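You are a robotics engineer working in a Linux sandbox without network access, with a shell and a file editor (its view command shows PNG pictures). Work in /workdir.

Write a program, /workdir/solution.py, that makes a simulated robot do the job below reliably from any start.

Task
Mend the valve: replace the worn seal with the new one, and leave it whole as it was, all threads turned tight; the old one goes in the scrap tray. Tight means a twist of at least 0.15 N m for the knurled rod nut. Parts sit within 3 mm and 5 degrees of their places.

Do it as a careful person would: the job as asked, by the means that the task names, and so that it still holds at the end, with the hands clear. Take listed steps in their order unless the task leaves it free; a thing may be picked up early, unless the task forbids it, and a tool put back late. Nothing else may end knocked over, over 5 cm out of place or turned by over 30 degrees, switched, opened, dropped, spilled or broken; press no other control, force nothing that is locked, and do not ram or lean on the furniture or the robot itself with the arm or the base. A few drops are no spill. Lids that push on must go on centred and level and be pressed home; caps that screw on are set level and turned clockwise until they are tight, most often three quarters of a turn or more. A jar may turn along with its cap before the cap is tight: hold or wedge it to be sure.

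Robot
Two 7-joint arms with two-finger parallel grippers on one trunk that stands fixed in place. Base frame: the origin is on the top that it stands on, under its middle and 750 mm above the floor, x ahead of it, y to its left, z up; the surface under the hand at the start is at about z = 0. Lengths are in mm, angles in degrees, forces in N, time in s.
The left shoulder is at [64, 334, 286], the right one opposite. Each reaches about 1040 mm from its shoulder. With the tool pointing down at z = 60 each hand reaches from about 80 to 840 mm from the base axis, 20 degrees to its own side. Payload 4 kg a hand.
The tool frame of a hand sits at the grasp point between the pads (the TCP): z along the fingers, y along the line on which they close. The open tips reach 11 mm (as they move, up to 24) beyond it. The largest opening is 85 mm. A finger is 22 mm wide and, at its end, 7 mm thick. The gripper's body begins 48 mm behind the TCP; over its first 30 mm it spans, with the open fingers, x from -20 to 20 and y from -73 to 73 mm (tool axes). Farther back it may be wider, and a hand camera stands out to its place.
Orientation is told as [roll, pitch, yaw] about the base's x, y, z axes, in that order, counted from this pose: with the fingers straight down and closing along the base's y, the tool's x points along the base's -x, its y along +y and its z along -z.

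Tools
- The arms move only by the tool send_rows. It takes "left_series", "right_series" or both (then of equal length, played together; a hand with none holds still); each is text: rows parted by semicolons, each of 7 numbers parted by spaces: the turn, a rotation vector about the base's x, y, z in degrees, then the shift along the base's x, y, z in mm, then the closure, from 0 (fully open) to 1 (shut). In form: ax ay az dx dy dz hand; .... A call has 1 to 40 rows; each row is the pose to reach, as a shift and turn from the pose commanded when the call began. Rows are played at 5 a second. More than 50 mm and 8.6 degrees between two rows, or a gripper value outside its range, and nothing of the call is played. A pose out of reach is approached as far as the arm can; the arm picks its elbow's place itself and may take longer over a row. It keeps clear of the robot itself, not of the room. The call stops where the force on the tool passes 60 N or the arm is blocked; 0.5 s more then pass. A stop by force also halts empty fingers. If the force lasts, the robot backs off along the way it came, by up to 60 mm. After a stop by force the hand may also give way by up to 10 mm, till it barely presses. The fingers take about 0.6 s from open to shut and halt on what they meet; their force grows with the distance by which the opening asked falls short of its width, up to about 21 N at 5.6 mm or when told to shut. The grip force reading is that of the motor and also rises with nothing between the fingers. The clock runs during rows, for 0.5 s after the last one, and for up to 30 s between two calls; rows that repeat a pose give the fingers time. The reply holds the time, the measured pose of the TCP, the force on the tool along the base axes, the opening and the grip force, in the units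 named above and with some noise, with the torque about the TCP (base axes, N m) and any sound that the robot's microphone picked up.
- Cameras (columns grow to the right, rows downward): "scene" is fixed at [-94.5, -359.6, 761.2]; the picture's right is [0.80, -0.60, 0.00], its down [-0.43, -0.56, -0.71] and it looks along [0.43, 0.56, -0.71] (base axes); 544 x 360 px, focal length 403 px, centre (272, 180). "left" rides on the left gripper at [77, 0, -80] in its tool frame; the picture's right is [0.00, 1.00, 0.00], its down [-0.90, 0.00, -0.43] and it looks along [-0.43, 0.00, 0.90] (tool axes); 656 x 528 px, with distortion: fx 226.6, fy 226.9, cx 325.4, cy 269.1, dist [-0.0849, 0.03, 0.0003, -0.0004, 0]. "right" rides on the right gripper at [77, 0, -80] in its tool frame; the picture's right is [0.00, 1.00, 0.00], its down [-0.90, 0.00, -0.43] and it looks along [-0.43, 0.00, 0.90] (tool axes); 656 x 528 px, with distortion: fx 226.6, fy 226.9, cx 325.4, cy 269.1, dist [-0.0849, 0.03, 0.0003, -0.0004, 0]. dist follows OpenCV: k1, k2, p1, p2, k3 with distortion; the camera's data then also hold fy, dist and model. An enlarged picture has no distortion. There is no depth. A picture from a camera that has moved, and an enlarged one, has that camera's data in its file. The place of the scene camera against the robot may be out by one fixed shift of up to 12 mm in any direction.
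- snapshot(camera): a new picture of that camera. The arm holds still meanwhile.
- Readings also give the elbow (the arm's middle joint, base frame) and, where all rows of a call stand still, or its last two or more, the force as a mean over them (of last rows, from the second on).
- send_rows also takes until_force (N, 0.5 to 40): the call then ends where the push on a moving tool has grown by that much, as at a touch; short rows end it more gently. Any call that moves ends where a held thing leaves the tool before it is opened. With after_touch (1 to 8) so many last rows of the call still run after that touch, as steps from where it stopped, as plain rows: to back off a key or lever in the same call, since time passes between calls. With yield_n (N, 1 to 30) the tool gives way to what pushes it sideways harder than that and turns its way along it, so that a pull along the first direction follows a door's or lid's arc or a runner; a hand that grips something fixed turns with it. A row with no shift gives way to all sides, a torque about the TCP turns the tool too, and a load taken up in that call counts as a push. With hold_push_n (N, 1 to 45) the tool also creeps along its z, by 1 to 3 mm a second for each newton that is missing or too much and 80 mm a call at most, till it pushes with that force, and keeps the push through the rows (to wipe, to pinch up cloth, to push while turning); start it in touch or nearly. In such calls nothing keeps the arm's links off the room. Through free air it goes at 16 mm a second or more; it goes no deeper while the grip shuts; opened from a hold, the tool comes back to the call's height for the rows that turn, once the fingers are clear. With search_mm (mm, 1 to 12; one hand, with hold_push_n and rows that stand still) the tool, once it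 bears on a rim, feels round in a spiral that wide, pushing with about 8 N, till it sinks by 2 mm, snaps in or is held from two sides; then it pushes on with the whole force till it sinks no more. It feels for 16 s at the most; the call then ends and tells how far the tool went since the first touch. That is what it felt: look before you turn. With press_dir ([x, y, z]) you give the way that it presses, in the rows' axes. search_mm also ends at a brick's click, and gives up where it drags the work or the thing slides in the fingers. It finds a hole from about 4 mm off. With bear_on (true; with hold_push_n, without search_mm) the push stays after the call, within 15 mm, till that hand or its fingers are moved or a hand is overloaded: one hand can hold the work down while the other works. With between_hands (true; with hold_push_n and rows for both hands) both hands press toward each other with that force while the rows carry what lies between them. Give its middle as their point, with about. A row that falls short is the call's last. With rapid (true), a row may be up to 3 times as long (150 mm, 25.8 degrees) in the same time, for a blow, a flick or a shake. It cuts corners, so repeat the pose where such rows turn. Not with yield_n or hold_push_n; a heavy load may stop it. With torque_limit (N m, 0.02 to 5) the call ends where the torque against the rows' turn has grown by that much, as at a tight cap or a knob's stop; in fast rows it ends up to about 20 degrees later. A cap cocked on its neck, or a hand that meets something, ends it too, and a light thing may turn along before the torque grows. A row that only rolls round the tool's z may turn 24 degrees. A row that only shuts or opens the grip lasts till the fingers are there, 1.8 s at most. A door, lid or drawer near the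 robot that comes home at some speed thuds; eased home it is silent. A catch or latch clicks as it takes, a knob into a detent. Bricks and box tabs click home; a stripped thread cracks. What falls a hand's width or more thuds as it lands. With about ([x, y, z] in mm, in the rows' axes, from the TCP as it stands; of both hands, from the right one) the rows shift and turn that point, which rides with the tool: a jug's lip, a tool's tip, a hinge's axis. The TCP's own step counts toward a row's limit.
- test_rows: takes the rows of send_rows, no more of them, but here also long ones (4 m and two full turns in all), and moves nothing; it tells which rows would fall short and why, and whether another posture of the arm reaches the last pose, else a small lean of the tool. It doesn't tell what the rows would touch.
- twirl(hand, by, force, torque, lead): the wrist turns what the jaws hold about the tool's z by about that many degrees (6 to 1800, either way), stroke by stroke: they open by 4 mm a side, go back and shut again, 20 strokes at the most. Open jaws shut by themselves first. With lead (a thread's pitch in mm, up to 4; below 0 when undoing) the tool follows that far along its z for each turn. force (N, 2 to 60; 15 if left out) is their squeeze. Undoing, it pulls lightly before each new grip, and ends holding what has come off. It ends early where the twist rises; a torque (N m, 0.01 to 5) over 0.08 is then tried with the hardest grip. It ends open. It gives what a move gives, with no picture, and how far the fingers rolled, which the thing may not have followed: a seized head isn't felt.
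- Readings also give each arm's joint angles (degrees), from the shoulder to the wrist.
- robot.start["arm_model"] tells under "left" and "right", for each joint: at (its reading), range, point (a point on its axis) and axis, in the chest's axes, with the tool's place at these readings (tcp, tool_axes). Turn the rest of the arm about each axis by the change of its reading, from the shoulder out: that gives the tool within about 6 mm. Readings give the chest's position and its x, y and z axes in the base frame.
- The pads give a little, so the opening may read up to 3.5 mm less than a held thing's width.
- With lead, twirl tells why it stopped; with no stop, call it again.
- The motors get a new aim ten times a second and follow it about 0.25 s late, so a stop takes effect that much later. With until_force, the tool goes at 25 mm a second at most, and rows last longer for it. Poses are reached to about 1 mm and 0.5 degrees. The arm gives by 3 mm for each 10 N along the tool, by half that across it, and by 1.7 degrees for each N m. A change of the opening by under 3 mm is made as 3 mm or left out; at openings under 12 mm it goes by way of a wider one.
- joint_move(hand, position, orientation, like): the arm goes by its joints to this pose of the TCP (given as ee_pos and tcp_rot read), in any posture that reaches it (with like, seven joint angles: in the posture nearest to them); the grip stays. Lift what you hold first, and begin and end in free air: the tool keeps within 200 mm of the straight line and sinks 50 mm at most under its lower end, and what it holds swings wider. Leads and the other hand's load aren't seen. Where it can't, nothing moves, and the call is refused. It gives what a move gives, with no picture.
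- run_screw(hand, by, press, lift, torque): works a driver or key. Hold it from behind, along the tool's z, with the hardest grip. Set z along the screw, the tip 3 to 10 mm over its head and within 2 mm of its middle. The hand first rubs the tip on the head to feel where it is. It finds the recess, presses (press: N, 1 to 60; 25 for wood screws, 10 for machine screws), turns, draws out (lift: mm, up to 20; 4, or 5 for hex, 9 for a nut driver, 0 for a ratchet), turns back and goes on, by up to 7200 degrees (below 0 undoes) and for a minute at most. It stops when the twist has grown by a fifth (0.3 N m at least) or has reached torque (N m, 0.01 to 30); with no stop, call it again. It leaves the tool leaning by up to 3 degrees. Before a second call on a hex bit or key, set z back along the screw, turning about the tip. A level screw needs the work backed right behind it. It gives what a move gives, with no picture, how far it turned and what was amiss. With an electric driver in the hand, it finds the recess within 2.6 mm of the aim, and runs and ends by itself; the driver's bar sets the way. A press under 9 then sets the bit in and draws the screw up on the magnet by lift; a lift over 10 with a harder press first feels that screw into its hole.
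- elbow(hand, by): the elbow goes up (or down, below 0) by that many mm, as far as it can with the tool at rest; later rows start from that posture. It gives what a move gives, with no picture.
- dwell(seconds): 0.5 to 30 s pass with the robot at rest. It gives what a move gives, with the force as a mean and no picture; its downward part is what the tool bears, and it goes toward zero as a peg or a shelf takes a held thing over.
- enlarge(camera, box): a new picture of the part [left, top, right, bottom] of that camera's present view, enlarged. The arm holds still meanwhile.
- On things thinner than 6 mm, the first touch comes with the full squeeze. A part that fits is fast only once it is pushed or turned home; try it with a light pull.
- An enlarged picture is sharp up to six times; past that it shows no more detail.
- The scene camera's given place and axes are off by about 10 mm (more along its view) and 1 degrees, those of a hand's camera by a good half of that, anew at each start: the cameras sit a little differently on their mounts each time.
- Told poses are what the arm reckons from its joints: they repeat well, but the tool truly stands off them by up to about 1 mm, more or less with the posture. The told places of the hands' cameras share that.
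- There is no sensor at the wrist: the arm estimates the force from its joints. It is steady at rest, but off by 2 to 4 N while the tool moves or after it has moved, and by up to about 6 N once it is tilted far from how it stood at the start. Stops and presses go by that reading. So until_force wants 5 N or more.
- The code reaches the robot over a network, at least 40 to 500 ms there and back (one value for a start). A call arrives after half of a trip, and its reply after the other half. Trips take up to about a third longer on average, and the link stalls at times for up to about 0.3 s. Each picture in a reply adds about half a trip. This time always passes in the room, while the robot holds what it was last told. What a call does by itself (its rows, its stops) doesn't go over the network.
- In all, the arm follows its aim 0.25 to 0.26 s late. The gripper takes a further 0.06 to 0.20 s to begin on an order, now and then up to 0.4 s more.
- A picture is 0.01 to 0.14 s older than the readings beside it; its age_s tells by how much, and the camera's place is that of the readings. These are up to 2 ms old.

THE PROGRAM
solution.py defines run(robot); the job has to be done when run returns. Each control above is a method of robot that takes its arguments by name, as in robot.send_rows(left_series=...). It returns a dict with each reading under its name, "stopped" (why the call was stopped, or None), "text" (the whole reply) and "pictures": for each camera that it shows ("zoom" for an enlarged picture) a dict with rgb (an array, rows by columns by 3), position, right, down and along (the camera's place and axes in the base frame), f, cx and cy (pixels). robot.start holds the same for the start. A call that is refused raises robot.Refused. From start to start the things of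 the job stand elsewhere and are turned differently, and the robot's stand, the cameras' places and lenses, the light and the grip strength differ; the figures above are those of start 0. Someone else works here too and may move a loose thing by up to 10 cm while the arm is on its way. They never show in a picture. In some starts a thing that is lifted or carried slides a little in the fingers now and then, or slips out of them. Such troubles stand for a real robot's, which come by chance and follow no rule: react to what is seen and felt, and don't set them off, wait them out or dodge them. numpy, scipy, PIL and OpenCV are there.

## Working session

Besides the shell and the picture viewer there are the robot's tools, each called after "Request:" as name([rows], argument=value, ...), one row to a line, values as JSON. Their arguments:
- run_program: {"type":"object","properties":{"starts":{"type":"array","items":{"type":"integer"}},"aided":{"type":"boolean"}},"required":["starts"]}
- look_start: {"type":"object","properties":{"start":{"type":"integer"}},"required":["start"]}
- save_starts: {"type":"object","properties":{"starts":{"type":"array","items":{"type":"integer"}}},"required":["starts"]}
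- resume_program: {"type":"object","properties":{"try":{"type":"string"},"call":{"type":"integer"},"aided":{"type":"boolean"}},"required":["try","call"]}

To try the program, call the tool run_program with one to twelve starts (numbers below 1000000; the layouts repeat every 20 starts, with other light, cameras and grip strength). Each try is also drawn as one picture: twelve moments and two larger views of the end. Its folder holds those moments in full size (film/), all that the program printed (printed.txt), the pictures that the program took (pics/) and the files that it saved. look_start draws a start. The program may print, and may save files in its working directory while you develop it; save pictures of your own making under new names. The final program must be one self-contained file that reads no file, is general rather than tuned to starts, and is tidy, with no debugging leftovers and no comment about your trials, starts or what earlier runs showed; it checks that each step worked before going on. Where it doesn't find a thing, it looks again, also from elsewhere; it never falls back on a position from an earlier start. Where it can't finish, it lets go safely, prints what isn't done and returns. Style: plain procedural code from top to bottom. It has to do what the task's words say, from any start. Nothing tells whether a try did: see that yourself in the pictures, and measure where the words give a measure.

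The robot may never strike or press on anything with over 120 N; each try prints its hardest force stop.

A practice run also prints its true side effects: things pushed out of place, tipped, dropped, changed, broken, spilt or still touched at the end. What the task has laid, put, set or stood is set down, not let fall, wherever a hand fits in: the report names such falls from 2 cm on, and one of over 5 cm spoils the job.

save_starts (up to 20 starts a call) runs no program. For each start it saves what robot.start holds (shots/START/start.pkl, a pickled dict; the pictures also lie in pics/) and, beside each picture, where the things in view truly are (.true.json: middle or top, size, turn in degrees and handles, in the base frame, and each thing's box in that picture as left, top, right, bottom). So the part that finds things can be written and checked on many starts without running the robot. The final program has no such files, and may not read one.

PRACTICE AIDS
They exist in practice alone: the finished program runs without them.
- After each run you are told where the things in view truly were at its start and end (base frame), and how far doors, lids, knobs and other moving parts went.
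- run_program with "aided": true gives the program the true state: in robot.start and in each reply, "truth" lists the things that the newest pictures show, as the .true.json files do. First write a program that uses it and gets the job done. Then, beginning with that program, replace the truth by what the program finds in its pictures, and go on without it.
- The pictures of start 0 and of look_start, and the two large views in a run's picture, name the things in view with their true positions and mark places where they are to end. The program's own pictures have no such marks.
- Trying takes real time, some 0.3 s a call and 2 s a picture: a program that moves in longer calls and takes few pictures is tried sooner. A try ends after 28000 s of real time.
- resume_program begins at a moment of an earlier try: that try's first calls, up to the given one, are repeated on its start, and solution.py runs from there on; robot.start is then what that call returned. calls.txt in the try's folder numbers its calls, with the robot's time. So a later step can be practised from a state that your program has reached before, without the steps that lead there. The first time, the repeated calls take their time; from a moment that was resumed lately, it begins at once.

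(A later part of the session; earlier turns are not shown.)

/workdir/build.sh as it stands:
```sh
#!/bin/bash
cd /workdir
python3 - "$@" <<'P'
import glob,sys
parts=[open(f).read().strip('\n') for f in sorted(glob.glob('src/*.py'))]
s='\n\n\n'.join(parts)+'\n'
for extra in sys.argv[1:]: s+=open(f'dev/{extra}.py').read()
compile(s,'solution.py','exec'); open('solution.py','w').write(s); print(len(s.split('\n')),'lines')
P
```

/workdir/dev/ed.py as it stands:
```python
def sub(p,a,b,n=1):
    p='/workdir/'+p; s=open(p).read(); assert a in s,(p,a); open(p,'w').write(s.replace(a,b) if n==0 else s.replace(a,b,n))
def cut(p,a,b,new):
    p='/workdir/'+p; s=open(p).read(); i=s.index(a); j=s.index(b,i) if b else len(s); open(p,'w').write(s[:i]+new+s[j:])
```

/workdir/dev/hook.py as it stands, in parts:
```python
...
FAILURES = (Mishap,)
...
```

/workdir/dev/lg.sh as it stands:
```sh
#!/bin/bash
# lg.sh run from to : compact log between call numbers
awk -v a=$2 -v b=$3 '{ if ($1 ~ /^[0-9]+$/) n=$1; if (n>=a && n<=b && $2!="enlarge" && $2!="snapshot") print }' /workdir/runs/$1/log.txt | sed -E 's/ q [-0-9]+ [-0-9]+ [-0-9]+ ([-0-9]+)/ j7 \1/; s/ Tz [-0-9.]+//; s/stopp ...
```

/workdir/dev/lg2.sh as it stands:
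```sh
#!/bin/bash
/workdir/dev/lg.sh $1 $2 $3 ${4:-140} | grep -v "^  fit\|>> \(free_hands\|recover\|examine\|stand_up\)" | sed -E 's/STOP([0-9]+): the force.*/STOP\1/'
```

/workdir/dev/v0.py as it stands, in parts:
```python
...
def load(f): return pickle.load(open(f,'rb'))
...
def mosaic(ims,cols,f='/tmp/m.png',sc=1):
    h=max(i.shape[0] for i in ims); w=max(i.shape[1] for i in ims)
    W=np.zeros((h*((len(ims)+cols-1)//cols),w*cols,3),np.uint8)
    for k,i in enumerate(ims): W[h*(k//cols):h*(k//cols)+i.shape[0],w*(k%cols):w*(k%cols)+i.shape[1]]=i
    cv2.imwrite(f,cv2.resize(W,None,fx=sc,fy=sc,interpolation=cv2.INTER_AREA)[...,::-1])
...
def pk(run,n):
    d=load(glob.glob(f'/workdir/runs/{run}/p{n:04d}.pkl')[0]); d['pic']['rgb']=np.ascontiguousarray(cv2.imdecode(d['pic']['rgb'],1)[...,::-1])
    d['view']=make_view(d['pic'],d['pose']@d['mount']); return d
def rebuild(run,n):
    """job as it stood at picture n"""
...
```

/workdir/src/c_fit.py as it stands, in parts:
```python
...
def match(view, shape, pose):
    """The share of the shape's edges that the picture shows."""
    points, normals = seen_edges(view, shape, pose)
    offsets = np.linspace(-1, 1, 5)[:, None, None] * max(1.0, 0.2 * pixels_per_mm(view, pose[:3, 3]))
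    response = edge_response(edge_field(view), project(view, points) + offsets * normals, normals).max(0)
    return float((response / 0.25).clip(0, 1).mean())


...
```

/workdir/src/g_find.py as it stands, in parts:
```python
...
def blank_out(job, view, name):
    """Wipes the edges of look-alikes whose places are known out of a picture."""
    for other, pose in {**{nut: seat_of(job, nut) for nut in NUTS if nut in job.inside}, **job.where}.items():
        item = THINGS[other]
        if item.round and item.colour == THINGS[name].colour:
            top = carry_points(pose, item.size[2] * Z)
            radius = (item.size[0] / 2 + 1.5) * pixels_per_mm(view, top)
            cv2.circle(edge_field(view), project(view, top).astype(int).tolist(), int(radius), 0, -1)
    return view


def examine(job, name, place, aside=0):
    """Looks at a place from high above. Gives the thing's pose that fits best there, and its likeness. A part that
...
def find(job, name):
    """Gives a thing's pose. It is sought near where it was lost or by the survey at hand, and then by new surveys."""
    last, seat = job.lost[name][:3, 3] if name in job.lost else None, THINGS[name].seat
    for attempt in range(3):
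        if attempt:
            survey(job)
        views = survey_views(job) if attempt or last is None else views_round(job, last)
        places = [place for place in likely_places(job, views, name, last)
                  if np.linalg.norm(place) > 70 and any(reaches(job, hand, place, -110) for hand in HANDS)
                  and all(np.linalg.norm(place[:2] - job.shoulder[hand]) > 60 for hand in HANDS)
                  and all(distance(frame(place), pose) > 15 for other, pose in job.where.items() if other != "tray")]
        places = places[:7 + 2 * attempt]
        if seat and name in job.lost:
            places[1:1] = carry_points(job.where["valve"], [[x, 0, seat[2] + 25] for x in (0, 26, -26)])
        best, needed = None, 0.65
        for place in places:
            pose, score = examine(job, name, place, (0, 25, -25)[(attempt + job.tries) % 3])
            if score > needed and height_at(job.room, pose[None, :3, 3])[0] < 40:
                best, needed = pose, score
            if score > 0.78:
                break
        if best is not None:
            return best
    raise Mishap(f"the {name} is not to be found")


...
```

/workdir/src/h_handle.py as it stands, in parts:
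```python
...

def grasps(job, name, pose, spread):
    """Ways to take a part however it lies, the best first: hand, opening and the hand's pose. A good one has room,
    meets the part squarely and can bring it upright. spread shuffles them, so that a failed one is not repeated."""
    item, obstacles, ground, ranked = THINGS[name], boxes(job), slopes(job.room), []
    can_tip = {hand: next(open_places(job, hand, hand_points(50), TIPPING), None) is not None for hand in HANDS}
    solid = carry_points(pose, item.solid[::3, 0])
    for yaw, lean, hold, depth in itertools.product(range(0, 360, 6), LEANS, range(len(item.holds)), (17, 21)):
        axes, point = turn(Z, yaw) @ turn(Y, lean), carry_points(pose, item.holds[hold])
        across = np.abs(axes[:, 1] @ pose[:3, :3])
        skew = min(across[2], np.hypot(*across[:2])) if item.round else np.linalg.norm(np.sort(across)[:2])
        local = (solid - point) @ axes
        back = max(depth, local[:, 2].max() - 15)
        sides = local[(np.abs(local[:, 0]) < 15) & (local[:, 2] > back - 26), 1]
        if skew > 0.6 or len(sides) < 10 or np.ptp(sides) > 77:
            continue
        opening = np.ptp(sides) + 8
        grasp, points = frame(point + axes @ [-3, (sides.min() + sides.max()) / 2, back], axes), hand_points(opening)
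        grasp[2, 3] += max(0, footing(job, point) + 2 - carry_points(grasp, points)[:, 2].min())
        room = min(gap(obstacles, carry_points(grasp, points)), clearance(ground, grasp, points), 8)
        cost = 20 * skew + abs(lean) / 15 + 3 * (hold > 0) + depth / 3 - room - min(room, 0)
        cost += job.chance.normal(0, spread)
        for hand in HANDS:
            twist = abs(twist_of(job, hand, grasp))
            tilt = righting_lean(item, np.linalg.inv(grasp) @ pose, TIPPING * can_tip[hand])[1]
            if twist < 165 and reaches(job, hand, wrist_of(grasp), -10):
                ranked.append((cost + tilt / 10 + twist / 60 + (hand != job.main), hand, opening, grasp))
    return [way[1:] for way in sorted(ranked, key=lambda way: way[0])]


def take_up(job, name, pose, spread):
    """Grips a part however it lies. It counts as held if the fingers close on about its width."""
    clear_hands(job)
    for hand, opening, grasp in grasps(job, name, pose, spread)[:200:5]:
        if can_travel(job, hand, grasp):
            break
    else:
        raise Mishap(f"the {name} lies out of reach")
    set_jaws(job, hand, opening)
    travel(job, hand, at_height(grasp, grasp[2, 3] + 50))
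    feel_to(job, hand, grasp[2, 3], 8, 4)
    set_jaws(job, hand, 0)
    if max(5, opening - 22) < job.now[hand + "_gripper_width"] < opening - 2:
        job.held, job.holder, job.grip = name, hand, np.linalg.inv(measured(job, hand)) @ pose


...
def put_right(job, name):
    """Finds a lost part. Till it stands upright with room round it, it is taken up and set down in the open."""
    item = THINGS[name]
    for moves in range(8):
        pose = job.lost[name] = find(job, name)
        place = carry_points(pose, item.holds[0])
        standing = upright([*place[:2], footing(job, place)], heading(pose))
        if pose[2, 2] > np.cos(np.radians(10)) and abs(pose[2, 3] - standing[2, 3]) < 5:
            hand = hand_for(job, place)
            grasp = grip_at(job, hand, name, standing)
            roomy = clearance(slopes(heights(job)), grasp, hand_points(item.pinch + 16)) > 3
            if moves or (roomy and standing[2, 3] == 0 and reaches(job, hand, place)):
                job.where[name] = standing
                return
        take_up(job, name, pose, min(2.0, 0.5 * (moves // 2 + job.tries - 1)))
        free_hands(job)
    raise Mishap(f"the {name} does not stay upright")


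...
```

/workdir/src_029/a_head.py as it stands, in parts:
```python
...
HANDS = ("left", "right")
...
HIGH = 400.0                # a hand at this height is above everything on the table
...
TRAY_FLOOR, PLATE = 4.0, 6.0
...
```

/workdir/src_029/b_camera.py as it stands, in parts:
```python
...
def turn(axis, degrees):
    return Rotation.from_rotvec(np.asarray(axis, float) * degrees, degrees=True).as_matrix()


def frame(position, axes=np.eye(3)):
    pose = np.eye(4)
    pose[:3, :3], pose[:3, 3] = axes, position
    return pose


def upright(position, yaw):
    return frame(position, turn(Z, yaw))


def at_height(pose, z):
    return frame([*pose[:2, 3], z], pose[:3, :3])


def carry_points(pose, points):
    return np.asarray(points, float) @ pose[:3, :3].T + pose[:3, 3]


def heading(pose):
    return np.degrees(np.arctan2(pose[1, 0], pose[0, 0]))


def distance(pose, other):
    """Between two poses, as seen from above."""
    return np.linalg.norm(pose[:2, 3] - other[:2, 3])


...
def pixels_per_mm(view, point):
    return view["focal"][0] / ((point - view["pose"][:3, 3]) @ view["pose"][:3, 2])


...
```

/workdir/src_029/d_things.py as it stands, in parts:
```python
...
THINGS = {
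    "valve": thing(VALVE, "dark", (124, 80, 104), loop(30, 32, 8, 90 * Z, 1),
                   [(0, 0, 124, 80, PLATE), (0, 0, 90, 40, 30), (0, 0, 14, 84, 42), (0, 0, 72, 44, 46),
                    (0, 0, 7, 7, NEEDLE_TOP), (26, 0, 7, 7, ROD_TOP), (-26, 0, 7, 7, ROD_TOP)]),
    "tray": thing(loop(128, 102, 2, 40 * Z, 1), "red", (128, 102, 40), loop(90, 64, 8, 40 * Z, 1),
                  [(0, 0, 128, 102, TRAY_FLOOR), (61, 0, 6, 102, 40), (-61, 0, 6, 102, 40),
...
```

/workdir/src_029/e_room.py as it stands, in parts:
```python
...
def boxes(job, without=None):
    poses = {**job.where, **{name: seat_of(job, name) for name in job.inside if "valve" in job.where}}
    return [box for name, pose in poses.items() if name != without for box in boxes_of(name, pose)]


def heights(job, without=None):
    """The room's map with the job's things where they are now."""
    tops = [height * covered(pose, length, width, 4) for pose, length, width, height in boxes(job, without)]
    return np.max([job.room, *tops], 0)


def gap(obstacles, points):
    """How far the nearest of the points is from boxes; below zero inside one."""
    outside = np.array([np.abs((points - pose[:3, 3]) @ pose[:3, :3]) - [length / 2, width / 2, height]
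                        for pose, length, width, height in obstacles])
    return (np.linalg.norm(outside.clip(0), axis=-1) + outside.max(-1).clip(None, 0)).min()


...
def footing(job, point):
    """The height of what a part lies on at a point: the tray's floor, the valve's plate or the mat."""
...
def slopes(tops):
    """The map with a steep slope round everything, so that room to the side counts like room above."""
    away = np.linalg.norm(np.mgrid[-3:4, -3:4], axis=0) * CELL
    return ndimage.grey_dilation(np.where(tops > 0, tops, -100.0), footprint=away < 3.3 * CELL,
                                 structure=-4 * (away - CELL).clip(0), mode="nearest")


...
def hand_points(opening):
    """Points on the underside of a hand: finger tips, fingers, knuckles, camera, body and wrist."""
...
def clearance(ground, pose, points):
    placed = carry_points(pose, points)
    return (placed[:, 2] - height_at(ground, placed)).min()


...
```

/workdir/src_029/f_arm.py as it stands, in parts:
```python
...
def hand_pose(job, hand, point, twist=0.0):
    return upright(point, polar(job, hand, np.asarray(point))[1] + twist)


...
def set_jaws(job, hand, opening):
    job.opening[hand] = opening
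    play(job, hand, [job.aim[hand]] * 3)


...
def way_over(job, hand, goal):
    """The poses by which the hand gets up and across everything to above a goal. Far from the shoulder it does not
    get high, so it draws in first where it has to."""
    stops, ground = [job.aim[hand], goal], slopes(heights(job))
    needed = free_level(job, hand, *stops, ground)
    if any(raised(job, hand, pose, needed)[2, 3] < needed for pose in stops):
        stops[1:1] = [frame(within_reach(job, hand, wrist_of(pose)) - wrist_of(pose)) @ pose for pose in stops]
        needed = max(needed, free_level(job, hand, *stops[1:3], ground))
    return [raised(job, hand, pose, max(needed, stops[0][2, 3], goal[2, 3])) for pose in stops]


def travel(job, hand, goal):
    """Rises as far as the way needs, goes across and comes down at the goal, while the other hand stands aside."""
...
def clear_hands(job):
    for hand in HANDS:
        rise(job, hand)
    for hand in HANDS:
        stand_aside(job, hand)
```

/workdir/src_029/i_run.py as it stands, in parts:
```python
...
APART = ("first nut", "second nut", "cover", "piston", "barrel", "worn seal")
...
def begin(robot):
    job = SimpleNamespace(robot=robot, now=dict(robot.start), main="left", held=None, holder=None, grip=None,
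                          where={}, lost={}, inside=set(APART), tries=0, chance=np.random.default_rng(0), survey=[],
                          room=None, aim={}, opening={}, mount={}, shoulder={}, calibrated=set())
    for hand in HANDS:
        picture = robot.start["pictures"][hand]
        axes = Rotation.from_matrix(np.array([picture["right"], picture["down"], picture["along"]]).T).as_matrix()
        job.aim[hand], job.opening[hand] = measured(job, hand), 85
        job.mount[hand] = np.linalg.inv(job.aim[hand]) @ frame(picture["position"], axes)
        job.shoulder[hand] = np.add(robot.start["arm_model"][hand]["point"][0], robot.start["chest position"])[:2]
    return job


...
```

View /tmp/m.png

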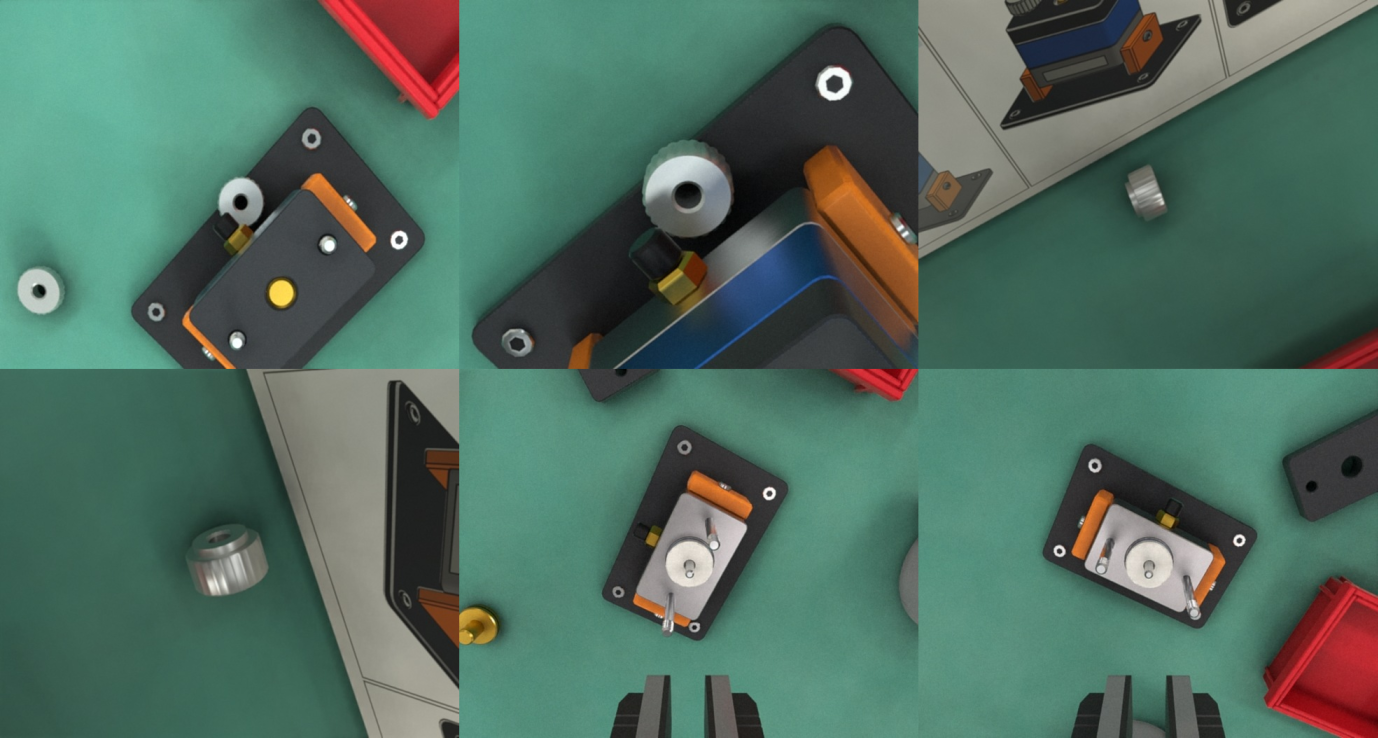

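```bash
cd /workdir; cat > /tmp/a.py <<'E'
import glob,re,numpy as np
for f in sorted(glob.glob('/workdir/runs/0[123]*/log.txt')):
    L=open(f).read().split('\n'); valve=None; hold=None; forced='## DROP' in '\n'.join(L)
    for i,l in enumerate(L):
        m=re.search(r'valve (-?[\d.]+) (-?[\d.]+)',l)
        if l.startswith('   mount') and m: valve=np.array([float(m[1]),float(m[2])])
        m=re.match(r'(\d+) send (\w).* t(\d+) \| (\S+) (\S+) (\S+) ',l)
        if m: now=(int(m[1]),int(m[3]),np.array([float(m[k]) for k in (4,5,6)]))
        if l.startswith('>> take_hold') or l.startswith('## TOOK'): hold=(l[3:].replace('take_hold ','')[:22],now)
        if m and 'left the tool' in l and hold and valve is not None:
            seen=next((x for x in L[i:i+400] if x.startswith(('## SEEN','>> put_on','>> take_off','>> scrap','## DROP'))),'')
            print(f.split('/')[3],'F' if forced else ' ',hold[0].ljust(22),'dt',now[1]-hold[1][1],'calls',now[0]-hold[1][0],'from',np.linalg.norm(hold[1][2][:2]-valve).round(),'at r',np.linalg.norm(now[2][:2]-valve).round(),'z',now[2][2].round(),'moved',np.linalg.norm(now[2]-hold[1][2]).round(),'until' in l,seen[:44])
E
python3 /tmp/a.py
```

```text
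012_start0   right barrel           dt 9 calls 4 from 1.0 at r 239.0 z 151.0 moved 249.0 False 
013_start0   right second nut       dt 6 calls 3 from 26.0 at r 97.0 z 146.0 moved 116.0 False 
013_start5   right barrel           dt 4 calls 2 from 0.0 at r 1.0 z 132.0 moved 54.0 True >> take_off barrel
014_start0   right cover            dt 2 calls 2 from 0.0 at r 0.0 z 135.0 moved 33.0 True >> take_off cover
014_start2   left piston            dt 3 calls 2 from 0.0 at r 0.0 z 122.0 moved 19.0 True >> take_off piston
017_start1   right first nut        dt 6 calls 4 from 26.0 at r 107.0 z 75.0 moved 143.0 False >> take_off first nut
017_start1   right piston           dt 2 calls 2 from 205.0 at r 205.0 z 159.0 moved 119.0 False 
017_start2   left barrel            dt 4 calls 2 from 174.0 at r 174.0 z 152.0 moved 120.0 False >> put_on barrel
017_start2   left barrel            dt 4 calls 2 from 181.0 at r 180.0 z 171.0 moved 125.0 False >> put_on barrel
018_start11 F left first nut         dt 12 calls 4 from 110.0 at r 111.0 z 146.0 moved 119.0 False >> take_off cover
018_start11 F left cover             dt 4 calls 2 from 0.0 at r 0.0 z 144.0 moved 44.0 True >> take_off cover
018_start13 F left barrel            dt 264 calls 84 from 159.0 at r 543.0 z 400.0 moved 766.0 False >> put_on cover
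018_start14 F left new seal          dt 544 calls 217 from 289.0 at r 122.0 z 182.0 moved 317.0 True 
018_start7 F right second nut       dt 16 calls 5 from 401.0 at r 84.0 z 146.0 moved 370.0 False 
019_start28 F TOOK l w22 lean-15     dt 4 calls 2 from 150.0 at r 150.0 z 71.0 moved 43.0 True ## SEEN second nut -92 213 11 t90
020_start28 F TOOK r w22 lean0       dt 12 calls 5 from 105.0 at r 290.0 z 92.0 moved 283.0 False ## SEEN first nut 440 -155 11 t90
020_start28 F left first nut         dt 3 calls 3 from 183.0 at r 71.0 z 146.0 moved 163.0 False ## SEEN first nut 104 -32 7 t180
020_start28 F left piston            dt 2 calls 2 from 147.0 at r 148.0 z 128.0 moved 88.0 False ## SEEN piston 167 -94 11 t115
020_start31 F left cover             dt 12 calls 7 from 266.0 at r 2.0 z 114.0 moved 278.0 False >> put_on cover
029_start200   right cover            dt 11 calls 8 from 134.0 at r 136.0 z 78.0 moved 274.0 False ## SEEN cover 102 -83 8 t0
029_start200   right cover            dt 9 calls 7 from 131.0 at r 60.0 z 145.0 moved 224.0 False 
029_start206   right barrel           dt 4 calls 3 from 137.0 at r 0.0 z 151.0 moved 181.0 False >> put_on barrel
029_start206   right second nut       dt 16 calls 9 from 104.0 at r 110.0 z 58.0 moved 38.0 True ## SEEN second nut -3 81 7 t180
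029_start215   left barrel            dt 2 calls 2 from 182.0 at r 181.0 z 152.0 moved 120.0 False ## SEEN barrel -139 110 14 t0
030_start206   right cover            dt 1 calls 1 from 0.0 at r 0.0 z 118.0 moved 17.0 True >> take_off cover
030_start215   right new seal         dt 3 calls 3 from 251.0 at r 243.0 z 78.0 moved 103.0 False ## SEEN new seal -268 64 7 t0
030_start215   left cover             dt 2 calls 2 from 143.0 at r 143.0 z 147.0 moved 120.0 False ## SEEN cover 107 -99 8 t0
031_start234 F TOOK l w11 lean-15     dt 2 calls 2 from 46.0 at r 45.0 z 72.0 moved 19.0 True ## SEEN first nut 11 35 13 t0
031_start234 F TOOK l w10 lean-15     dt 3 calls 2 from 44.0 at r 45.0 z 72.0 moved 19.0 True ## SEEN first nut 12 35 13 t0
031_start234 F TOOK l w70 lean0       dt 7 calls 4 from 218.0 at r 131.0 z 400.0 moved 410.0 False ## SEEN barrel 63 -109 14 t0
031_start237 F TOOK l w70 lean-0      dt 5 calls 4 from 148.0 at r 216.0 z 80.0 moved 85.0 False ## SEEN barrel -217 65 14 t0
031_start237 F right barrel           dt 2 calls 2 from 138.0 at r 138.0 z 198.0 moved 166.0 False ## SEEN barrel 74 -99 14 t180
```

```bash
cd /workdir; cat > /tmp/a.py <<'E'
import glob,pickle,sys,numpy as np
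for run in sys.argv[1:]:
    last={}
    for f in sorted(glob.glob(f'/workdir/runs/{run}/p*.pkl')):
        for t in pickle.load(open(f,'rb'))['truth']:
            if any(k in t[0] for k in ('tray','leaflet')):
                if t[0] in last and (np.linalg.norm(np.subtract(t[1],last[t[0]][1][1]))>2): print(run,last[t[0]][0],f[-8:-4],t[0],last[t[0]][1][1:3],'->',t[1:3])
                last[t[0]]=(f[-8:-4],t)
E
python3 /tmp/a.py 031_start22{0,3,5,6} 031_start23{4,7,9}
```

```text
031_start220 0957 0970 scrap tray ([279.0, -92.0, 20.0], -66.0) -> ([199.0, -161.0, 20.0], -21.0)
031_start220 0957 0970 valve leaflet ([507.0, 203.0, 133.0], -100.0) -> ([525.0, 202.0, 133.0], -93.0)
031_start223 0933 0943 valve leaflet ([463.0, -19.0, 133.0], -91.0) -> ([467.0, -18.0, 133.0], -90.0)
031_start223 0953 0978 valve leaflet ([467.0, -18.0, 133.0], -90.0) -> ([480.0, -15.0, 133.0], -86.0)
031_start225 0645 0658 scrap tray ([310.0, -143.0, 20.0], -85.0) -> ([310.0, -146.0, 20.0], -84.0)
031_start225 0874 0887 valve leaflet ([572.0, 174.0, 133.0], -95.0) -> ([580.0, 175.0, 133.0], -94.0)
031_start226 0420 0433 valve leaflet ([568.0, 54.0, 133.0], -107.0) -> ([572.0, 51.0, 133.0], -108.0)
031_start239 1536 1555 scrap tray ([295.0, -187.0, 20.0], -94.0) -> ([295.0, -190.0, 20.0], -95.0)
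```

```bash
cd /workdir; dev/lg2.sh 031_start220 955 970 150; dev/lg2.sh 031_start223 932 938 150; dev/lg2.sh 031_start223 955 978 150
```

```text
955 r until_=8 t2430 | 131.6 -20.6 31.6 | 0.0 0.2 -84.3 F 0.5 -0.5 1.1 w 60.5 0.0 j7 -12
956 r t2432 | 132.0 -20.8 31.8 | 0.0 0.2 -84.3 F -0.1 -0.4 1.7 w 44.0 40.3 j7 -12
>> take_hold right barrel
>> check_grip
  look barrel OK [([132.0, -22.0, 14.0], 96.0, 0)]
  grip 0.96 -0.07 -31.82 y0.2 t0.2
>> lower_into barrel
958 r t2436 | 131.4 -21.1 399.8 | 0.0 0.2 -84.3 F -0.1 0.5 -0.4 w 44.0 41.0 j7 18
959 r t2439 | 240.6 73.1 399.6 | -0.1 0.0 -90.5 F 0.1 -0.7 0.3 w 57.6 0.1 j7 14 heard: thud
## DROP 9 barrel at 1 -0 400 base 241 73 400
960 r t2441 | 240.5 73.0 399.6 | -0.1 0.0 -90.5 F 0.2 -0.8 0.4 w 0.0 33.1 j7 14
!! MISHAP forced drop
961 r t2442 | 240.5 73.1 399.7 | -0.1 0.0 -90.5 F 0.2 -0.9 0.5 w 0.0 32.5 j7 14
962 r t2444 | 240.5 73.1 399.6 | -0.1 0.0 -90.5 F 0.2 -0.9 0.3 w 9.9 0.0 j7 14
963 l t2446 | 369.6 500.3 400.1 | 0.2 0.0 -151.1 F -1.1 0.8 0.2 w 85.1 0.0 j7 1
964 r t2447 | 240.5 73.0 399.7 | -0.1 0.0 -90.5 F 0.1 -0.8 0.3 w 9.9 0.1 j7 14
965 r t2448 | 240.5 73.0 399.6 | -0.1 0.0 -90.5 F 0.2 -0.8 0.2 w 9.9 0.1 j7 14
966 join r t2452 | 369.6 -499.9 400.3 | -0.1 -0.1 151.3 F 0.6 0.2 -0.1 w 9.9 0.0 j7 0
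>> in_seat barrel
967 r t2454 | 369.4 -499.9 400.0 | -0.1 -0.1 151.4 F 0.7 0.2 0.0 w 60.5 0.1 j7 0
968 r t2460 | 238.9 72.3 400.3 | -0.1 -0.1 -90.0 F 0.1 0.0 -0.8 w 60.5 0.1 j7 11
969 r t2462 | 239.7 71.4 149.3 | 0.1 0.0 -90.1 F 0.5 -0.3 0.2 w 60.5 0.0 j7 2
  look barrel NONE [([244.0, -59.0, 14.0], -170.0, 180)]
!! MISHAP the barrel does not show in its place
932 l t2093 | 302.9 -122.4 31.7 | 0.0 0.0 48.6 F 1.2 1.3 2.1 w 44.0 38.4 j7 42
>> take_hold left barrel
>> check_grip
  look barrel OK [([303.0, -123.0, 14.0], 48.0, 0)]
  grip -0.02 0.13 -32.34 y179.8 t0.1
>> lower_into barrel
934 l t2096 | 302.5 -123.0 151.1 | -0.2 0.1 48.6 F -1.2 0.5 -2.5 w 57.6 0.0 j7 47 heard: thud
## DROP 10 barrel at -195 -113 151 base 302 -123 151
935 l t2098 | 302.5 -122.9 150.8 | -0.2 0.1 48.6 F -1.1 0.6 -2.6 w 0.0 29.5 j7 47
!! MISHAP forced drop
936 l t2099 | 302.5 -122.9 150.8 | -0.2 0.1 48.6 F -1.1 0.5 -2.5 w 0.0 28.9 j7 47
937 l t2100 | 302.5 -122.9 150.7 | -0.2 0.1 48.6 F -1.2 0.4 -2.5 w 9.9 0.0 j7 47
938 l t2103 | 302.5 -122.6 400.1 | -0.2 0.1 48.5 F 1.4 0.6 -1.6 w 9.9 0.2 j7 56
955 r t2157 | 370.2 -500.3 399.7 | 0.0 -0.2 151.4 F 0.5 -0.6 0.4 w 9.9 0.1 j7 1
956 l t2158 | 333.0 -133.4 400.2 | 0.0 0.0 145.3 F 2.1 0.9 -0.9 w 9.9 0.0 j7 -31
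957 join l t2162 | 369.8 499.7 400.3 | -0.1 0.1 -151.2 F -0.1 0.0 -2.4 w 9.9 0.1 j7 0
958 test every row is in reach
959 l t2166 | 370.2 499.5 400.1 | -0.1 0.1 -151.3 F -0.3 -0.1 -2.4 w 58.4 0.1 j7 0
960 l t2172 | 314.5 -113.4 399.8 | 0.0 19.9 143.8 F 1.6 -0.8 -0.8 w 58.4 0.1 j7 -41
961 l t2175 | 314.1 -112.4 84.5 | 0.1 19.8 143.9 F 2.2 -0.5 0.2 w 58.4 0.1 j7 -74
962 l until_=8 t2179 | 314.5 -112.6 35.0 | 0.1 19.9 143.9 F 1.1 -0.2 -0.2 w 58.4 0.0 j7 -83
963 l t2180 | 314.1 -112.5 35.0 | -0.2 19.8 143.8 F 0.9 0.9 0.5 w 44.0 37.5 j7 -83
## TOOK l w44 lean20
964 l t2182 | 314.1 -112.5 35.0 | -0.2 19.7 143.8 F 0.5 0.3 0.5 w 44.0 37.7 j7 -83
>> lay_down left
965 l until_=25 t2186 | 314.4 -112.8 111.6 | -0.1 20.1 143.9 F -0.8 0.6 -3.5 w 44.0 37.4 j7 -71
966 test every row is in reach
967 l t2188 | 290.1 -209.7 111.5 | 0.2 20.2 113.3 F 0.2 0.4 -3.7 w 44.0 37.6 j7 -38
968 l t2189 | 290.3 -210.0 84.9 | 0.1 20.2 113.3 F 0.4 0.5 -5.1 w 44.0 37.7 j7 -41
969 l until_=8 t2192 | 289.6 -209.5 47.0 | 0.1 20.2 113.3 F 0.5 1.1 -3.0 w 44.0 37.7 j7 -45
970 l until_=7 t2194 | 289.9 -210.5 34.9 | 0.0 20.4 113.3 F -0.7 1.6 2.0 w 44.0 37.7 j7 -47
971 l t2196 | 289.8 -210.4 35.0 | 0.1 20.2 113.3 F 0.2 1.3 -1.5 w 53.6 0.1 j7 -46
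972 l t2198 | 290.5 -209.8 200.4 | 0.1 20.2 113.3 F 0.1 1.0 -1.8 w 53.6 0.1 j7 -30
973 l t2201 | 279.1 -185.3 399.8 | -0.2 0.2 112.9 F 1.2 1.6 -0.3 w 53.6 0.1 j7 -12
974 r t2202 | 370.2 -500.3 399.7 | 0.0 -0.2 151.4 F 0.8 -0.6 0.7 w 9.9 0.0 j7 1
975 l t2203 | 279.2 -185.3 399.6 | -0.2 0.2 112.9 F 1.3 1.6 -0.2 w 53.6 0.1 j7 -12
976 join l t2207 | 370.0 499.7 400.1 | 0.1 0.0 -151.3 F 1.4 0.2 -2.7 w 53.6 0.0 j7 0
>> find barrel
977 l t2214 | 273.2 -187.5 400.1 | 0.1 0.0 22.3 F 1.1 0.8 -1.7 w 53.6 0.0 j7 79
```

```bash
cd /workdir; cat > /tmp/a.py <<'E'
import glob,re,sys,numpy as np
for f in sorted(sum([glob.glob(f'/workdir/runs/{a}*/log.txt') for a in sys.argv[1:]],[])):
    out=[];cur=None
    for l in open(f):
        if l.startswith('>> take_hold'): cur=[l.split(None,3)[3].strip()[:8].replace(' ',''),0,0,0,None]; 
        m=re.match(r'(\d+) send (\w).* t(\d+) \| (\S+) (\S+) (\S+) .* w (\S+) (\S+)',l)
        if m and cur:
            if float(m[8])<5 or float(m[7])<1: out.append(cur); cur=None; continue
            p=np.array([float(m[4]),float(m[5])])
            cur[1]=max(cur[1],float(m[6])); cur[2]+=0 if cur[4] is None else np.linalg.norm(p-cur[4]); cur[4]=p
    print(f.split('/')[3],' '.join('%d/%d'%(c[1],c[2]) for c in out))
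E
python3 /tmp/a.py 021 029 030; cp /tmp/a.py dev/carry.py; grep -h -A12 '"valve leaflet"' shots/3/pics/*scene.true.json | tr -d ' \n' | cut -c1-300; echo; dev/lg2.sh 031_start223 943 956 120
```

```text
021_start107 142/91 143/97 146/140 159/123 151/194 150/255 150/113 151/193 159/123 146/141 146/92 146/99
021_start108 143/91 142/95 146/138 159/114 151/143 149/272 149/118 151/141 159/334 159/218 146/137 146/91 146/94
021_start109 143/96 143/124 146/138 158/123 151/184 149/254 90/241 148/152 151/185 160/121 146/137 146/95 146/124
021_start111 143/86 142/134 146/241 159/170 151/272 150/234 78/188 150/91 151/272 159/171 146/241 146/89 146/134
021_start112 142/95 143/117 145/138 159/117 151/169 150/215 149/156 151/169 159/114 146/135 146/95 146/119
021_start113 143/120 143/94 145/174 159/111 150/201 150/203 148/129 151/202 159/111 146/173 146/119 147/96
021_start114 143/96 143/104 146/144 158/121 151/196 149/168 78/309 149/141 151/197 159/120 146/143 146/94 145/102
021_start118 143/124 141/83 145/143 159/130 151/186 148/170 172/415 149/116 151/184 159/130 146/142 146/126 146/83
029_start200 142/96 142/97 146/144 155/206 151/175 150/168 149/105 151/172 159/205 146/277 146/269 146/131
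029_start201 142/95 142/134 145/173 159/116 151/174 150/190 149/120 151/173 159/116 146/174 146/97 146/134
029_start202 142/87 143/90 145/131 159/118 151/143 149/281 149/299 150/142 159/119 146/131 146/87 146/91
029_start203 147/134 142/102 146/175 159/123 161/402 149/112 150/234 149/119 164/403 158/121 146/173 146/134 146/101
029_start204 
029_start205 142/95 141/94 145/136 159/116 151/140 149/276 148/139 152/140 159/115 146/136 146/95 145/95
029_start206 142/93 141/95 146/135 158/116 151/139 149/230 395/308 149/132 150/0 159/115 146/136 146/94 146/221 145/110
029_start210 146/135 142/170 146/267 159/148 159/373 150/199 149/122 160/373 159/149 146/521 193/332 146/136 146/170
029_start215 142/93 143/102 146/146 158/120 150/182 149/176 157/215 149/179 0/0 151/179 159/119 146/301 146/155 146/128 146/100
029_start216 142/97 143/123 146/202 159/277 150/311 149/163 78/260 149/86 151/310 159/278 145/201 146/97 146/124
029_start217 142/96 143/106 146/137 158/117 151/171 149/228 149/141 150/171 159/118 146/139 146/97 146/105
029_start219 143/92 142/94 146/167 159/114 150/173 149/160 149/131 150/171 88/114 159/115 146/166 146/94 146/94
030_start200 143/96 143/124 146/145 159/121 151/174 149/170 149/138 179/258 159/121 146/145 147/97 145/124
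030_start204 142/95 141/95 146/140 159/115 150/145 390/242 149/267 152/217 159/113 147/139 146/94 146/96
030_start206 143/95 142/95 0/0 145/137 159/116 150/139 149/228 395/176 151/139 158/117 146/135 146/96 145/96
030_start207 142/103 143/126 146/141 159/122 151/193 150/254 149/113 151/193 159/122 146/140 146/104 146/128
030_start208 143/92 143/96 145/138 159/113 150/142 149/272 150/118 152/143 159/114 144/137 146/93 146/95
030_start209 143/95 143/85 145/137 159/109 150/138 149/254 148/126 152/138 159/109 146/136 146/95 400/143
030_start210 141/83 142/117 146/276 158/142 370/203 149/199 148/123 370/201 157/142 146/274 145/83 146/118
030_start215 143/95 142/101 146/143 159/120 151/183 150/174 78/0 78/192 149/179 152/184 160/120 0/0 146/147 147/95 146/101
{"time_s":0.0,"things":[{"name":"newseal","centre":[75.0,95.0,7.0],"size":[28.0,28.0,14.0],"yaw":-88.0,"tilt":0,"foot_top_z":[0.0,14.0],"box":[233,254,242,261]},{"name":"airbarrel","centre":[190.0,72.0,60.0],"size":[70.0,44.0,28.0],"yaw":-90.0,"tilt":0,"foot_top_z":[46.0,74.0],"box":[265,214,302,240

944 l t2118 | 302.2 -123.0 400.4 | -0.1 -0.1 118.1 F 1.7 0.7 -1.9 w 9.9 0.0 j7 -9
946 l t2121 | 302.9 -123.2 400.4 | 0.1 0.0 -151.9 F 1.4 0.8 0.4 w 9.9 0.1 j7 -92
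947 l t2122 | 303.1 -123.2 400.3 | 0.1 0.0 -152.0 F 1.3 0.7 0.3 w 9.9 0.1 j7 -92
949 l t2125 | 260.8 -83.4 400.0 | -0.1 0.0 140.8 F 1.9 0.7 -1.9 w 9.9 0.1 j7 -31
951 l t2142 | 332.3 -132.9 399.2 | 0.0 -0.1 145.3 F -0.2 1.0 -1.1 w 9.9 0.1 j7 -31
952 l t2144 | 332.0 -133.0 150.1 | 0.0 0.0 145.3 F 0.8 1.0 -1.1 w 9.9 0.0 j7 -35
  seen at 324 -128 0 : 332 -134 14 tilt 0 s0.89 [('333 -134 14', 0)]
## SEEN barrel -206 -142 14 t0
>> take_up barrel
954 l t2156 | 331.9 -132.6 400.6 | 0.0 0.0 145.3 F 2.0 1.2 -0.6 w 9.9 0.1 j7 -31
955 r t2157 | 370.2 -500.3 399.7 | 0.0 -0.2 151.4 F 0.5 -0.6 0.4 w 9.9 0.1 j7 1
956 l t2158 | 333.0 -133.4 400.2 | 0.0 0.0 145.3 F 2.1 0.9 -0.9 w 9.9 0.0 j7 -31
```

```bash
cd /workdir; python3 - <<'E'
import json
for t in json.load(open('shots/3/pics/000_scene.true.json'))['things']:
    if 'leaf' in t['name']: print(t)
E
cat > /tmp/a.py <<'E'
exec(open('/workdir/dev/v0.py').read())
ims=[pk('031_start223',n)['view']['rgb'] for n in (943,950,953,978)]
for n in (943,945,948,950,953,978,980): print(n,[t for t in pk('031_start223',n)['truth'] if 'leaf' in t[0] or 'barrel' in t[0]])
mosaic(ims,2,sc=0.8)
E
python3 /tmp/a.py
```

```text
{'name': 'valve leaflet', 'centre': [463.0, -19.0, 133.0], 'size': [420.0, 193.0, 265.0], 'yaw': -91.0, 'tilt': 0, 'foot_top_z': [0.0, 265.0], 'box': [300, 67, 484, 276]}
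943 [('air barrel', [333.0, -134.0, 14.0], 122.0, 0), ('valve leaflet', [467.0, -18.0, 133.0], -90.0, 0)]
945 [('air barrel', [333.0, -134.0, 14.0], 122.0, 0), ('valve leaflet', [467.0, -18.0, 133.0], -90.0, 0)]
948 [('air barrel', [333.0, -134.0, 14.0], 122.0, 0), ('valve leaflet', [467.0, -18.0, 133.0], -90.0, 0)]
950 [('air barrel', [333.0, -134.0, 14.0], 122.0, 0), ('valve leaflet', [467.0, -18.0, 133.0], -90.0, 0)]
953 [('air barrel', [333.0, -134.0, 14.0], 122.0, 0), ('valve leaflet', [467.0, -18.0, 133.0], -90.0, 0)]
978 [('air barrel', [306.0, -245.0, 14.0], 114.0, 0), ('valve leaflet', [480.0, -15.0, 133.0], -86.0, 0)]
980 [('air barrel', [306.0, -245.0, 14.0], 114.0, 0), ('valve leaflet', [480.0, -15.0, 133.0], -86.0, 0)]
```

View /tmp/m.png

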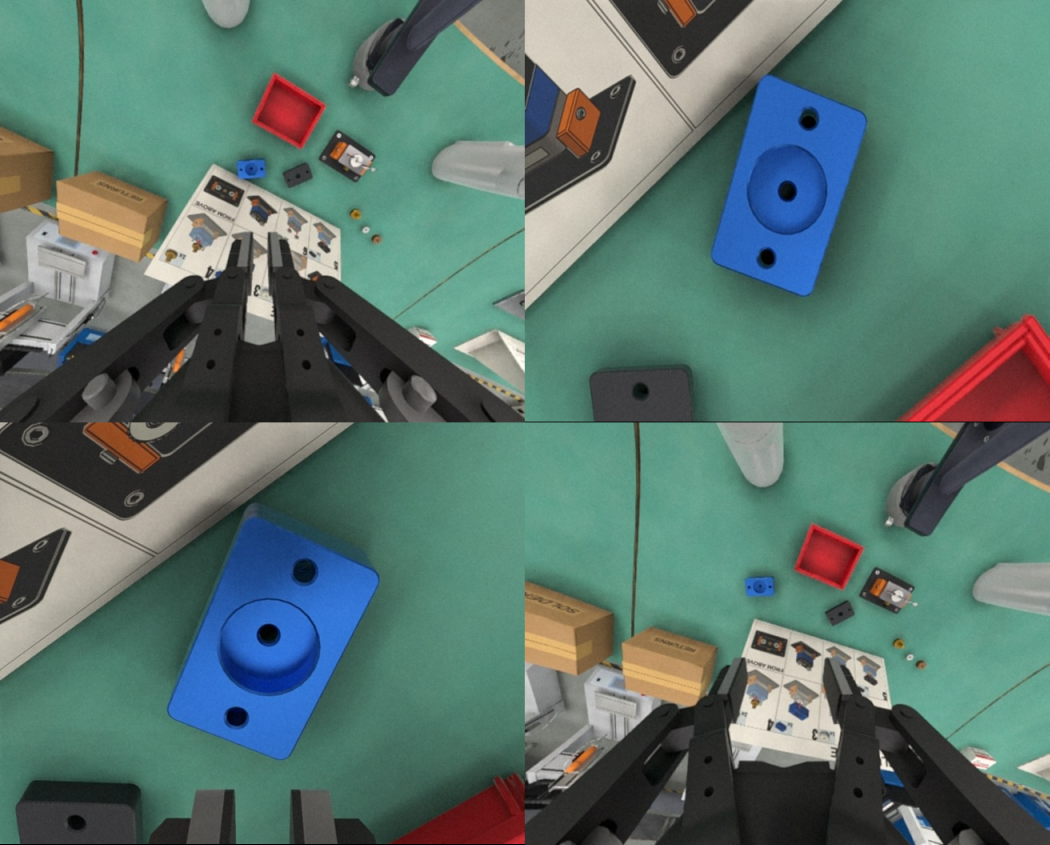

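```bash
cd /workdir; cat > /tmp/e.py <<'E'
exec(open('/workdir/dev/ed.py').read())
sub('src/g_find.py','''            radius = (item.size[0] / 2 + 1.5) * pixels_per_mm(view, top)
''','''            radius = np.clip((item.size[0] / 2 + 1.5) * pixels_per_mm(view, top), 0, 500)
''')
sub('src/g_find.py','''            pose, score = examine(job, name, place, (0, 25, -25)[(attempt + job.tries) % 3])
''','''            try:
                pose, score = examine(job, name, place, (0, 25, -25)[(attempt + job.tries) % 3])
            except FAILURES:
                clear_hands(job)
                continue
''')
sub('src/h_handle.py','''def grasps(job, name, pose, spread):
    """Ways to take a part however it lies, the best first: hand, opening and the hand's pose. A good one has room,
    meets the part squarely and can bring it upright. spread shuffles them, so that a failed one is not repeated."""
''','''def grasps(job, name, pose):
    """Ways to take a part however it lies, the best first: hand, opening and the hand's pose. A good one has room,
    meets the part squarely, can bring it upright and has not been tried there before."""
''')
sub('src/h_handle.py','''        room = min(gap(obstacles, carry_points(grasp, points)), clearance(ground, grasp, points), 8)
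''','''        above = clearance(ground, grasp, points)
        room = min(gap(obstacles, carry_points(grasp, points)), max(above, above / 4), 8)
''')
sub('src/h_handle.py','''        cost += job.chance.normal(0, spread)
''','''        cost += 15 * sum(distance(grasp, old) < 25 and np.linalg.norm(axes - old[:3, :3]) < 0.6 for old in job.tried)
''')
sub('src/h_handle.py','def take_up(job, name, pose, spread):','def take_up(job, name, pose):')
sub('src/h_handle.py','grasps(job, name, pose, spread)[:200:5]','grasps(job, name, pose)[:200:5]')
sub('src/h_handle.py','''    set_jaws(job, hand, opening)
    travel(job, hand, at_height(grasp, grasp[2, 3] + 50))
''','''    job.tried.append(grasp)
    set_jaws(job, hand, opening)
    travel(job, hand, at_height(grasp, grasp[2, 3] + 50))
''')
sub('src/h_handle.py','take_up(job, name, pose, min(2.0, 0.5 * (moves // 2 + job.tries - 1)))','take_up(job, name, pose)')
sub('src/i_run.py','chance=np.random.default_rng(0), survey=[],','tried=[], survey=[],')
sub('src/f_arm.py','''    get high, so it draws in first where it has to."""
    stops, ground = [job.aim[hand], goal], slopes(heights(job))
''','''    get high, so it draws in first where it has to. A load stays low beside the robot's trunk, unless that failed."""
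    stops, tops = [job.aim[hand], goal], heights(job)
    ground = slopes(tops * (tops < HIGH) if job.held and job.tries % 2 == 0 else tops)
''')
sub('dev/v0.py','chance=np.random.default_rng(0)','tried=[]')
E
python3 /tmp/e.py; cat > /tmp/a.py <<'E'
exec(open('/workdir/dev/v0.py').read())
def leaf(c,yaw):
    P=upright([c[0],c[1],0],yaw)
    def depth(pts):
        q=carry_points(np.linalg.inv(P),pts)
        d=np.maximum(np.abs(q[:,0])-210,(np.abs(q[:,1])-96.5*(1-q[:,2]/265))*0.94); return d.min()
    return depth
for run,n,name,T,lf,inside in (('031_start239',348,'first nut',frame([448,-126,11],turn(Z,-5)@turn(X,90))@frame(-7*Z),leaf((569,-84),-92),APART[2:]),
      ('031_start234',253,'first nut',frame([226,-40,6]),leaf((481,36),-75),APART[2:]),
      ('031_start223',953,'barrel',upright([333,-134,0],122),leaf((467,-18),-90),['new seal'])):
    job=rebuild(run,n); job.inside=set(inside); job.where.pop(name,None)
    for h in HANDS: job.aim[h]=hand_pose(job,h,[300,0,400])
    print(run)
    for k in range(6):
        h,o,g=grasps(job,name,T)[0]; job.tried.append(g); pts=hand_points(o)
        print(' ',h,round(o),g[:3,3].round(),round(heading(g)),'lean',round(np.degrees(np.arcsin(-g[2,0]))),'map',round(clearance(slopes(job.room),g,pts)),'gap',round(gap(boxes(job),carry_points(g,pts))),'leaflet',round(lf(carry_points(g,pts))))
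E
python3 /tmp/a.py
```

```text
031_start239
  left 22 [ 435. -125.   28.] -6 lean -30 map -24 gap -3 leaflet 17
  left 23 [ 431. -126.   24.] 180 lean 60 map -22 gap -3 leaflet 19
  left 22 [ 435. -125.   28.] -6 lean -30 map -24 gap -3 leaflet 17
  left 23 [ 431. -126.   24.] 180 lean 60 map -22 gap -3 leaflet 19
  left 26 [ 437. -123.   29.] 162 lean 40 map -53 gap 21 leaflet 11
  left 28 [ 440. -129.   31.] 18 lean -15 map -58 gap 19 leaflet 11
031_start234
  left 30 [234. -43.  34.] 156 lean -15 map 108 gap -3 leaflet 75
  left 30 [229. -40.  32.] 180 lean 0 map 108 gap -5 leaflet 86
  left 30 [237. -40.  34.] 180 lean -30 map 34 gap -5 leaflet 19
  left 30 [229. -40.  34.] -6 lean 20 map 108 gap -5 leaflet 81
  left 30 [236. -34.  34.] -150 lean -30 map 28 gap -6 leaflet 19
  left 30 [235. -50.  34.] 132 lean -30 map 108 gap -8 leaflet 74
031_start223
  left 58 [ 316. -113.   35.] 144 lean 20 map 9 gap 21 leaflet 21
  right 58 [ 313. -111.   30.] -36 lean -15 map 9 gap 18 leaflet 24
  left 53 [ 314. -105.   32.] 126 lean 40 map 0 gap 4 leaflet 20
  right 53 [ 314. -102.   31.] -60 lean -30 map -19 gap 4 leaflet 13
  left 85 [ 325. -137.   35.] 18 lean 0 map -15 gap 26 leaflet 23
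  left 58 [ 316. -113.   35.] 144 lean 20 map 9 gap 21 leaflet 21
```

```bash
cd /workdir; cat > /tmp/e.py <<'E'
exec(open('/workdir/dev/ed.py').read())
sub('src/h_handle.py','''    can_tip = {''','''    if footing(job, pose[:3, 3]) != TRAY_FLOOR:
        obstacles.append((job.where["tray"], *THINGS["tray"].size))
    can_tip = {''')
sub('src/h_handle.py','cost += 15 * sum(','cost += 25 * sum(')
sub('src/h_handle.py','max(above, above / 4), 8)','max(above, above / 6), 8)')
E
python3 /tmp/e.py; python3 /tmp/a.py; ./build.sh; python3 dev/lint.py | grep -v "shadow\|unused local"; sed -n '/^def grasps/,/^def take_up/p' src/h_handle.py
```

```text
031_start239
  left 22 [ 440. -125.   31.] -6 lean -15 map -27 gap 19 leaflet 16
  left 23 [ 431. -126.   24.] 180 lean 60 map -22 gap -3 leaflet 19
  left 26 [ 437. -123.   29.] 162 lean 40 map -53 gap 21 leaflet 11
  left 28 [ 437. -130.   29.] -162 lean 40 map -60 gap 21 leaflet 10
  left 28 [ 437. -120.   28.] -30 lean -30 map -56 gap 15 leaflet 10
  left 28 [ 437. -130.   28.] 18 lean -30 map -57 gap -3 leaflet 10
031_start234
  left 30 [234. -43.  34.] 156 lean -15 map 108 gap -3 leaflet 75
  left 30 [229. -40.  32.] 180 lean 0 map 108 gap -5 leaflet 86
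  left 30 [237. -40.  34.] 180 lean -30 map 34 gap -5 leaflet 19
  left 30 [229. -40.  34.] -6 lean 20 map 108 gap -5 leaflet 81
  left 30 [236. -34.  34.] -150 lean -30 map 28 gap -6 leaflet 19
  left 30 [235. -50.  34.] 132 lean -30 map 108 gap -8 leaflet 74
031_start223
  left 58 [ 316. -113.   35.] 144 lean 20 map 9 gap 21 leaflet 21
  right 58 [ 313. -111.   30.] -36 lean -15 map 9 gap 18 leaflet 24
  left 53 [ 314. -105.   32.] 126 lean 40 map 0 gap 4 leaflet 20
  right 53 [ 314. -102.   31.] -60 lean -30 map -19 gap 4 leaflet 13
  left 82 [ 330. -135.   31.] 24 lean 0 map -33 gap 23 leaflet 12
  left 85 [ 323. -137.   35.] -162 lean 20 map -19 gap 27 leaflet 9
1448 lines
unused ['NUT', 'NUT_BELOW', 'SEAL', 'run']
long []
def grasps(job, name, pose):
    """Ways to take a part however it lies, the best first: hand, opening and the hand's pose. A good one has room,
    meets the part squarely, can bring it upright and has not been tried there before."""
    item, obstacles, ground, ranked = THINGS[name], boxes(job), slopes(job.room), []
    if footing(job, pose[:3, 3]) != TRAY_FLOOR:
        obstacles.append((job.where["tray"], *THINGS["tray"].size))
    can_tip = {hand: next(open_places(job, hand, hand_points(50), TIPPING), None) is not None for hand in HANDS}
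    solid = carry_points(pose, item.solid[::3, 0])
    for yaw, lean, hold, depth in itertools.product(range(0, 360, 6), LEANS, range(len(item.holds)), (17, 21)):
        axes, point = turn(Z, yaw) @ turn(Y, lean), carry_points(pose, item.holds[hold])
        across = np.abs(axes[:, 1] @ pose[:3, :3])
        skew = min(across[2], np.hypot(*across[:2])) if item.round else np.linalg.norm(np.sort(across)[:2])
        local = (solid - point) @ axes
        back = max(depth, local[:, 2].max() - 15)
        sides = local[(np.abs(local[:, 0]) < 15) & (local[:, 2] > back - 26), 1]
        if skew > 0.6 or len(sides) < 10 or np.ptp(sides) > 77:
            continue
        opening = np.ptp(sides) + 8
        grasp, points = frame(point + axes @ [-3, (sides.min() + sides.max()) / 2, back], axes), hand_points(opening)
        grasp[2, 3] += max(0, footing(job, point) + 2 - carry_points(grasp, points)[:, 2].min())
        above = clearance(ground, grasp, points)
        room = min(gap(obstacles, carry_points(grasp, points)), max(above, above / 6), 8)
        cost = 20 * skew + abs(lean) / 15 + 3 * (hold > 0) + depth / 3 - room - min(room, 0)
        cost += 25 * sum(distance(grasp, old) < 25 and np.linalg.norm(axes - old[:3, :3]) < 0.6 for old in job.tried)
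        for hand in HANDS:
            twist = abs(twist_of(job, hand, grasp))
            tilt = righting_lean(item, np.linalg.inv(grasp) @ pose, TIPPING * can_tip[hand])[1]
            if twist < 165 and reaches(job, hand, wrist_of(grasp), -10):
                ranked.append((cost + tilt / 10 + twist / 60 + (hand != job.main), hand, opening, grasp))
    return [way[1:] for way in sorted(ranked, key=lambda way: way[0])]


def take_up(job, name, pose):
```

```bash
cd /workdir; ./build.sh hook
```

```text
1511 lines
```

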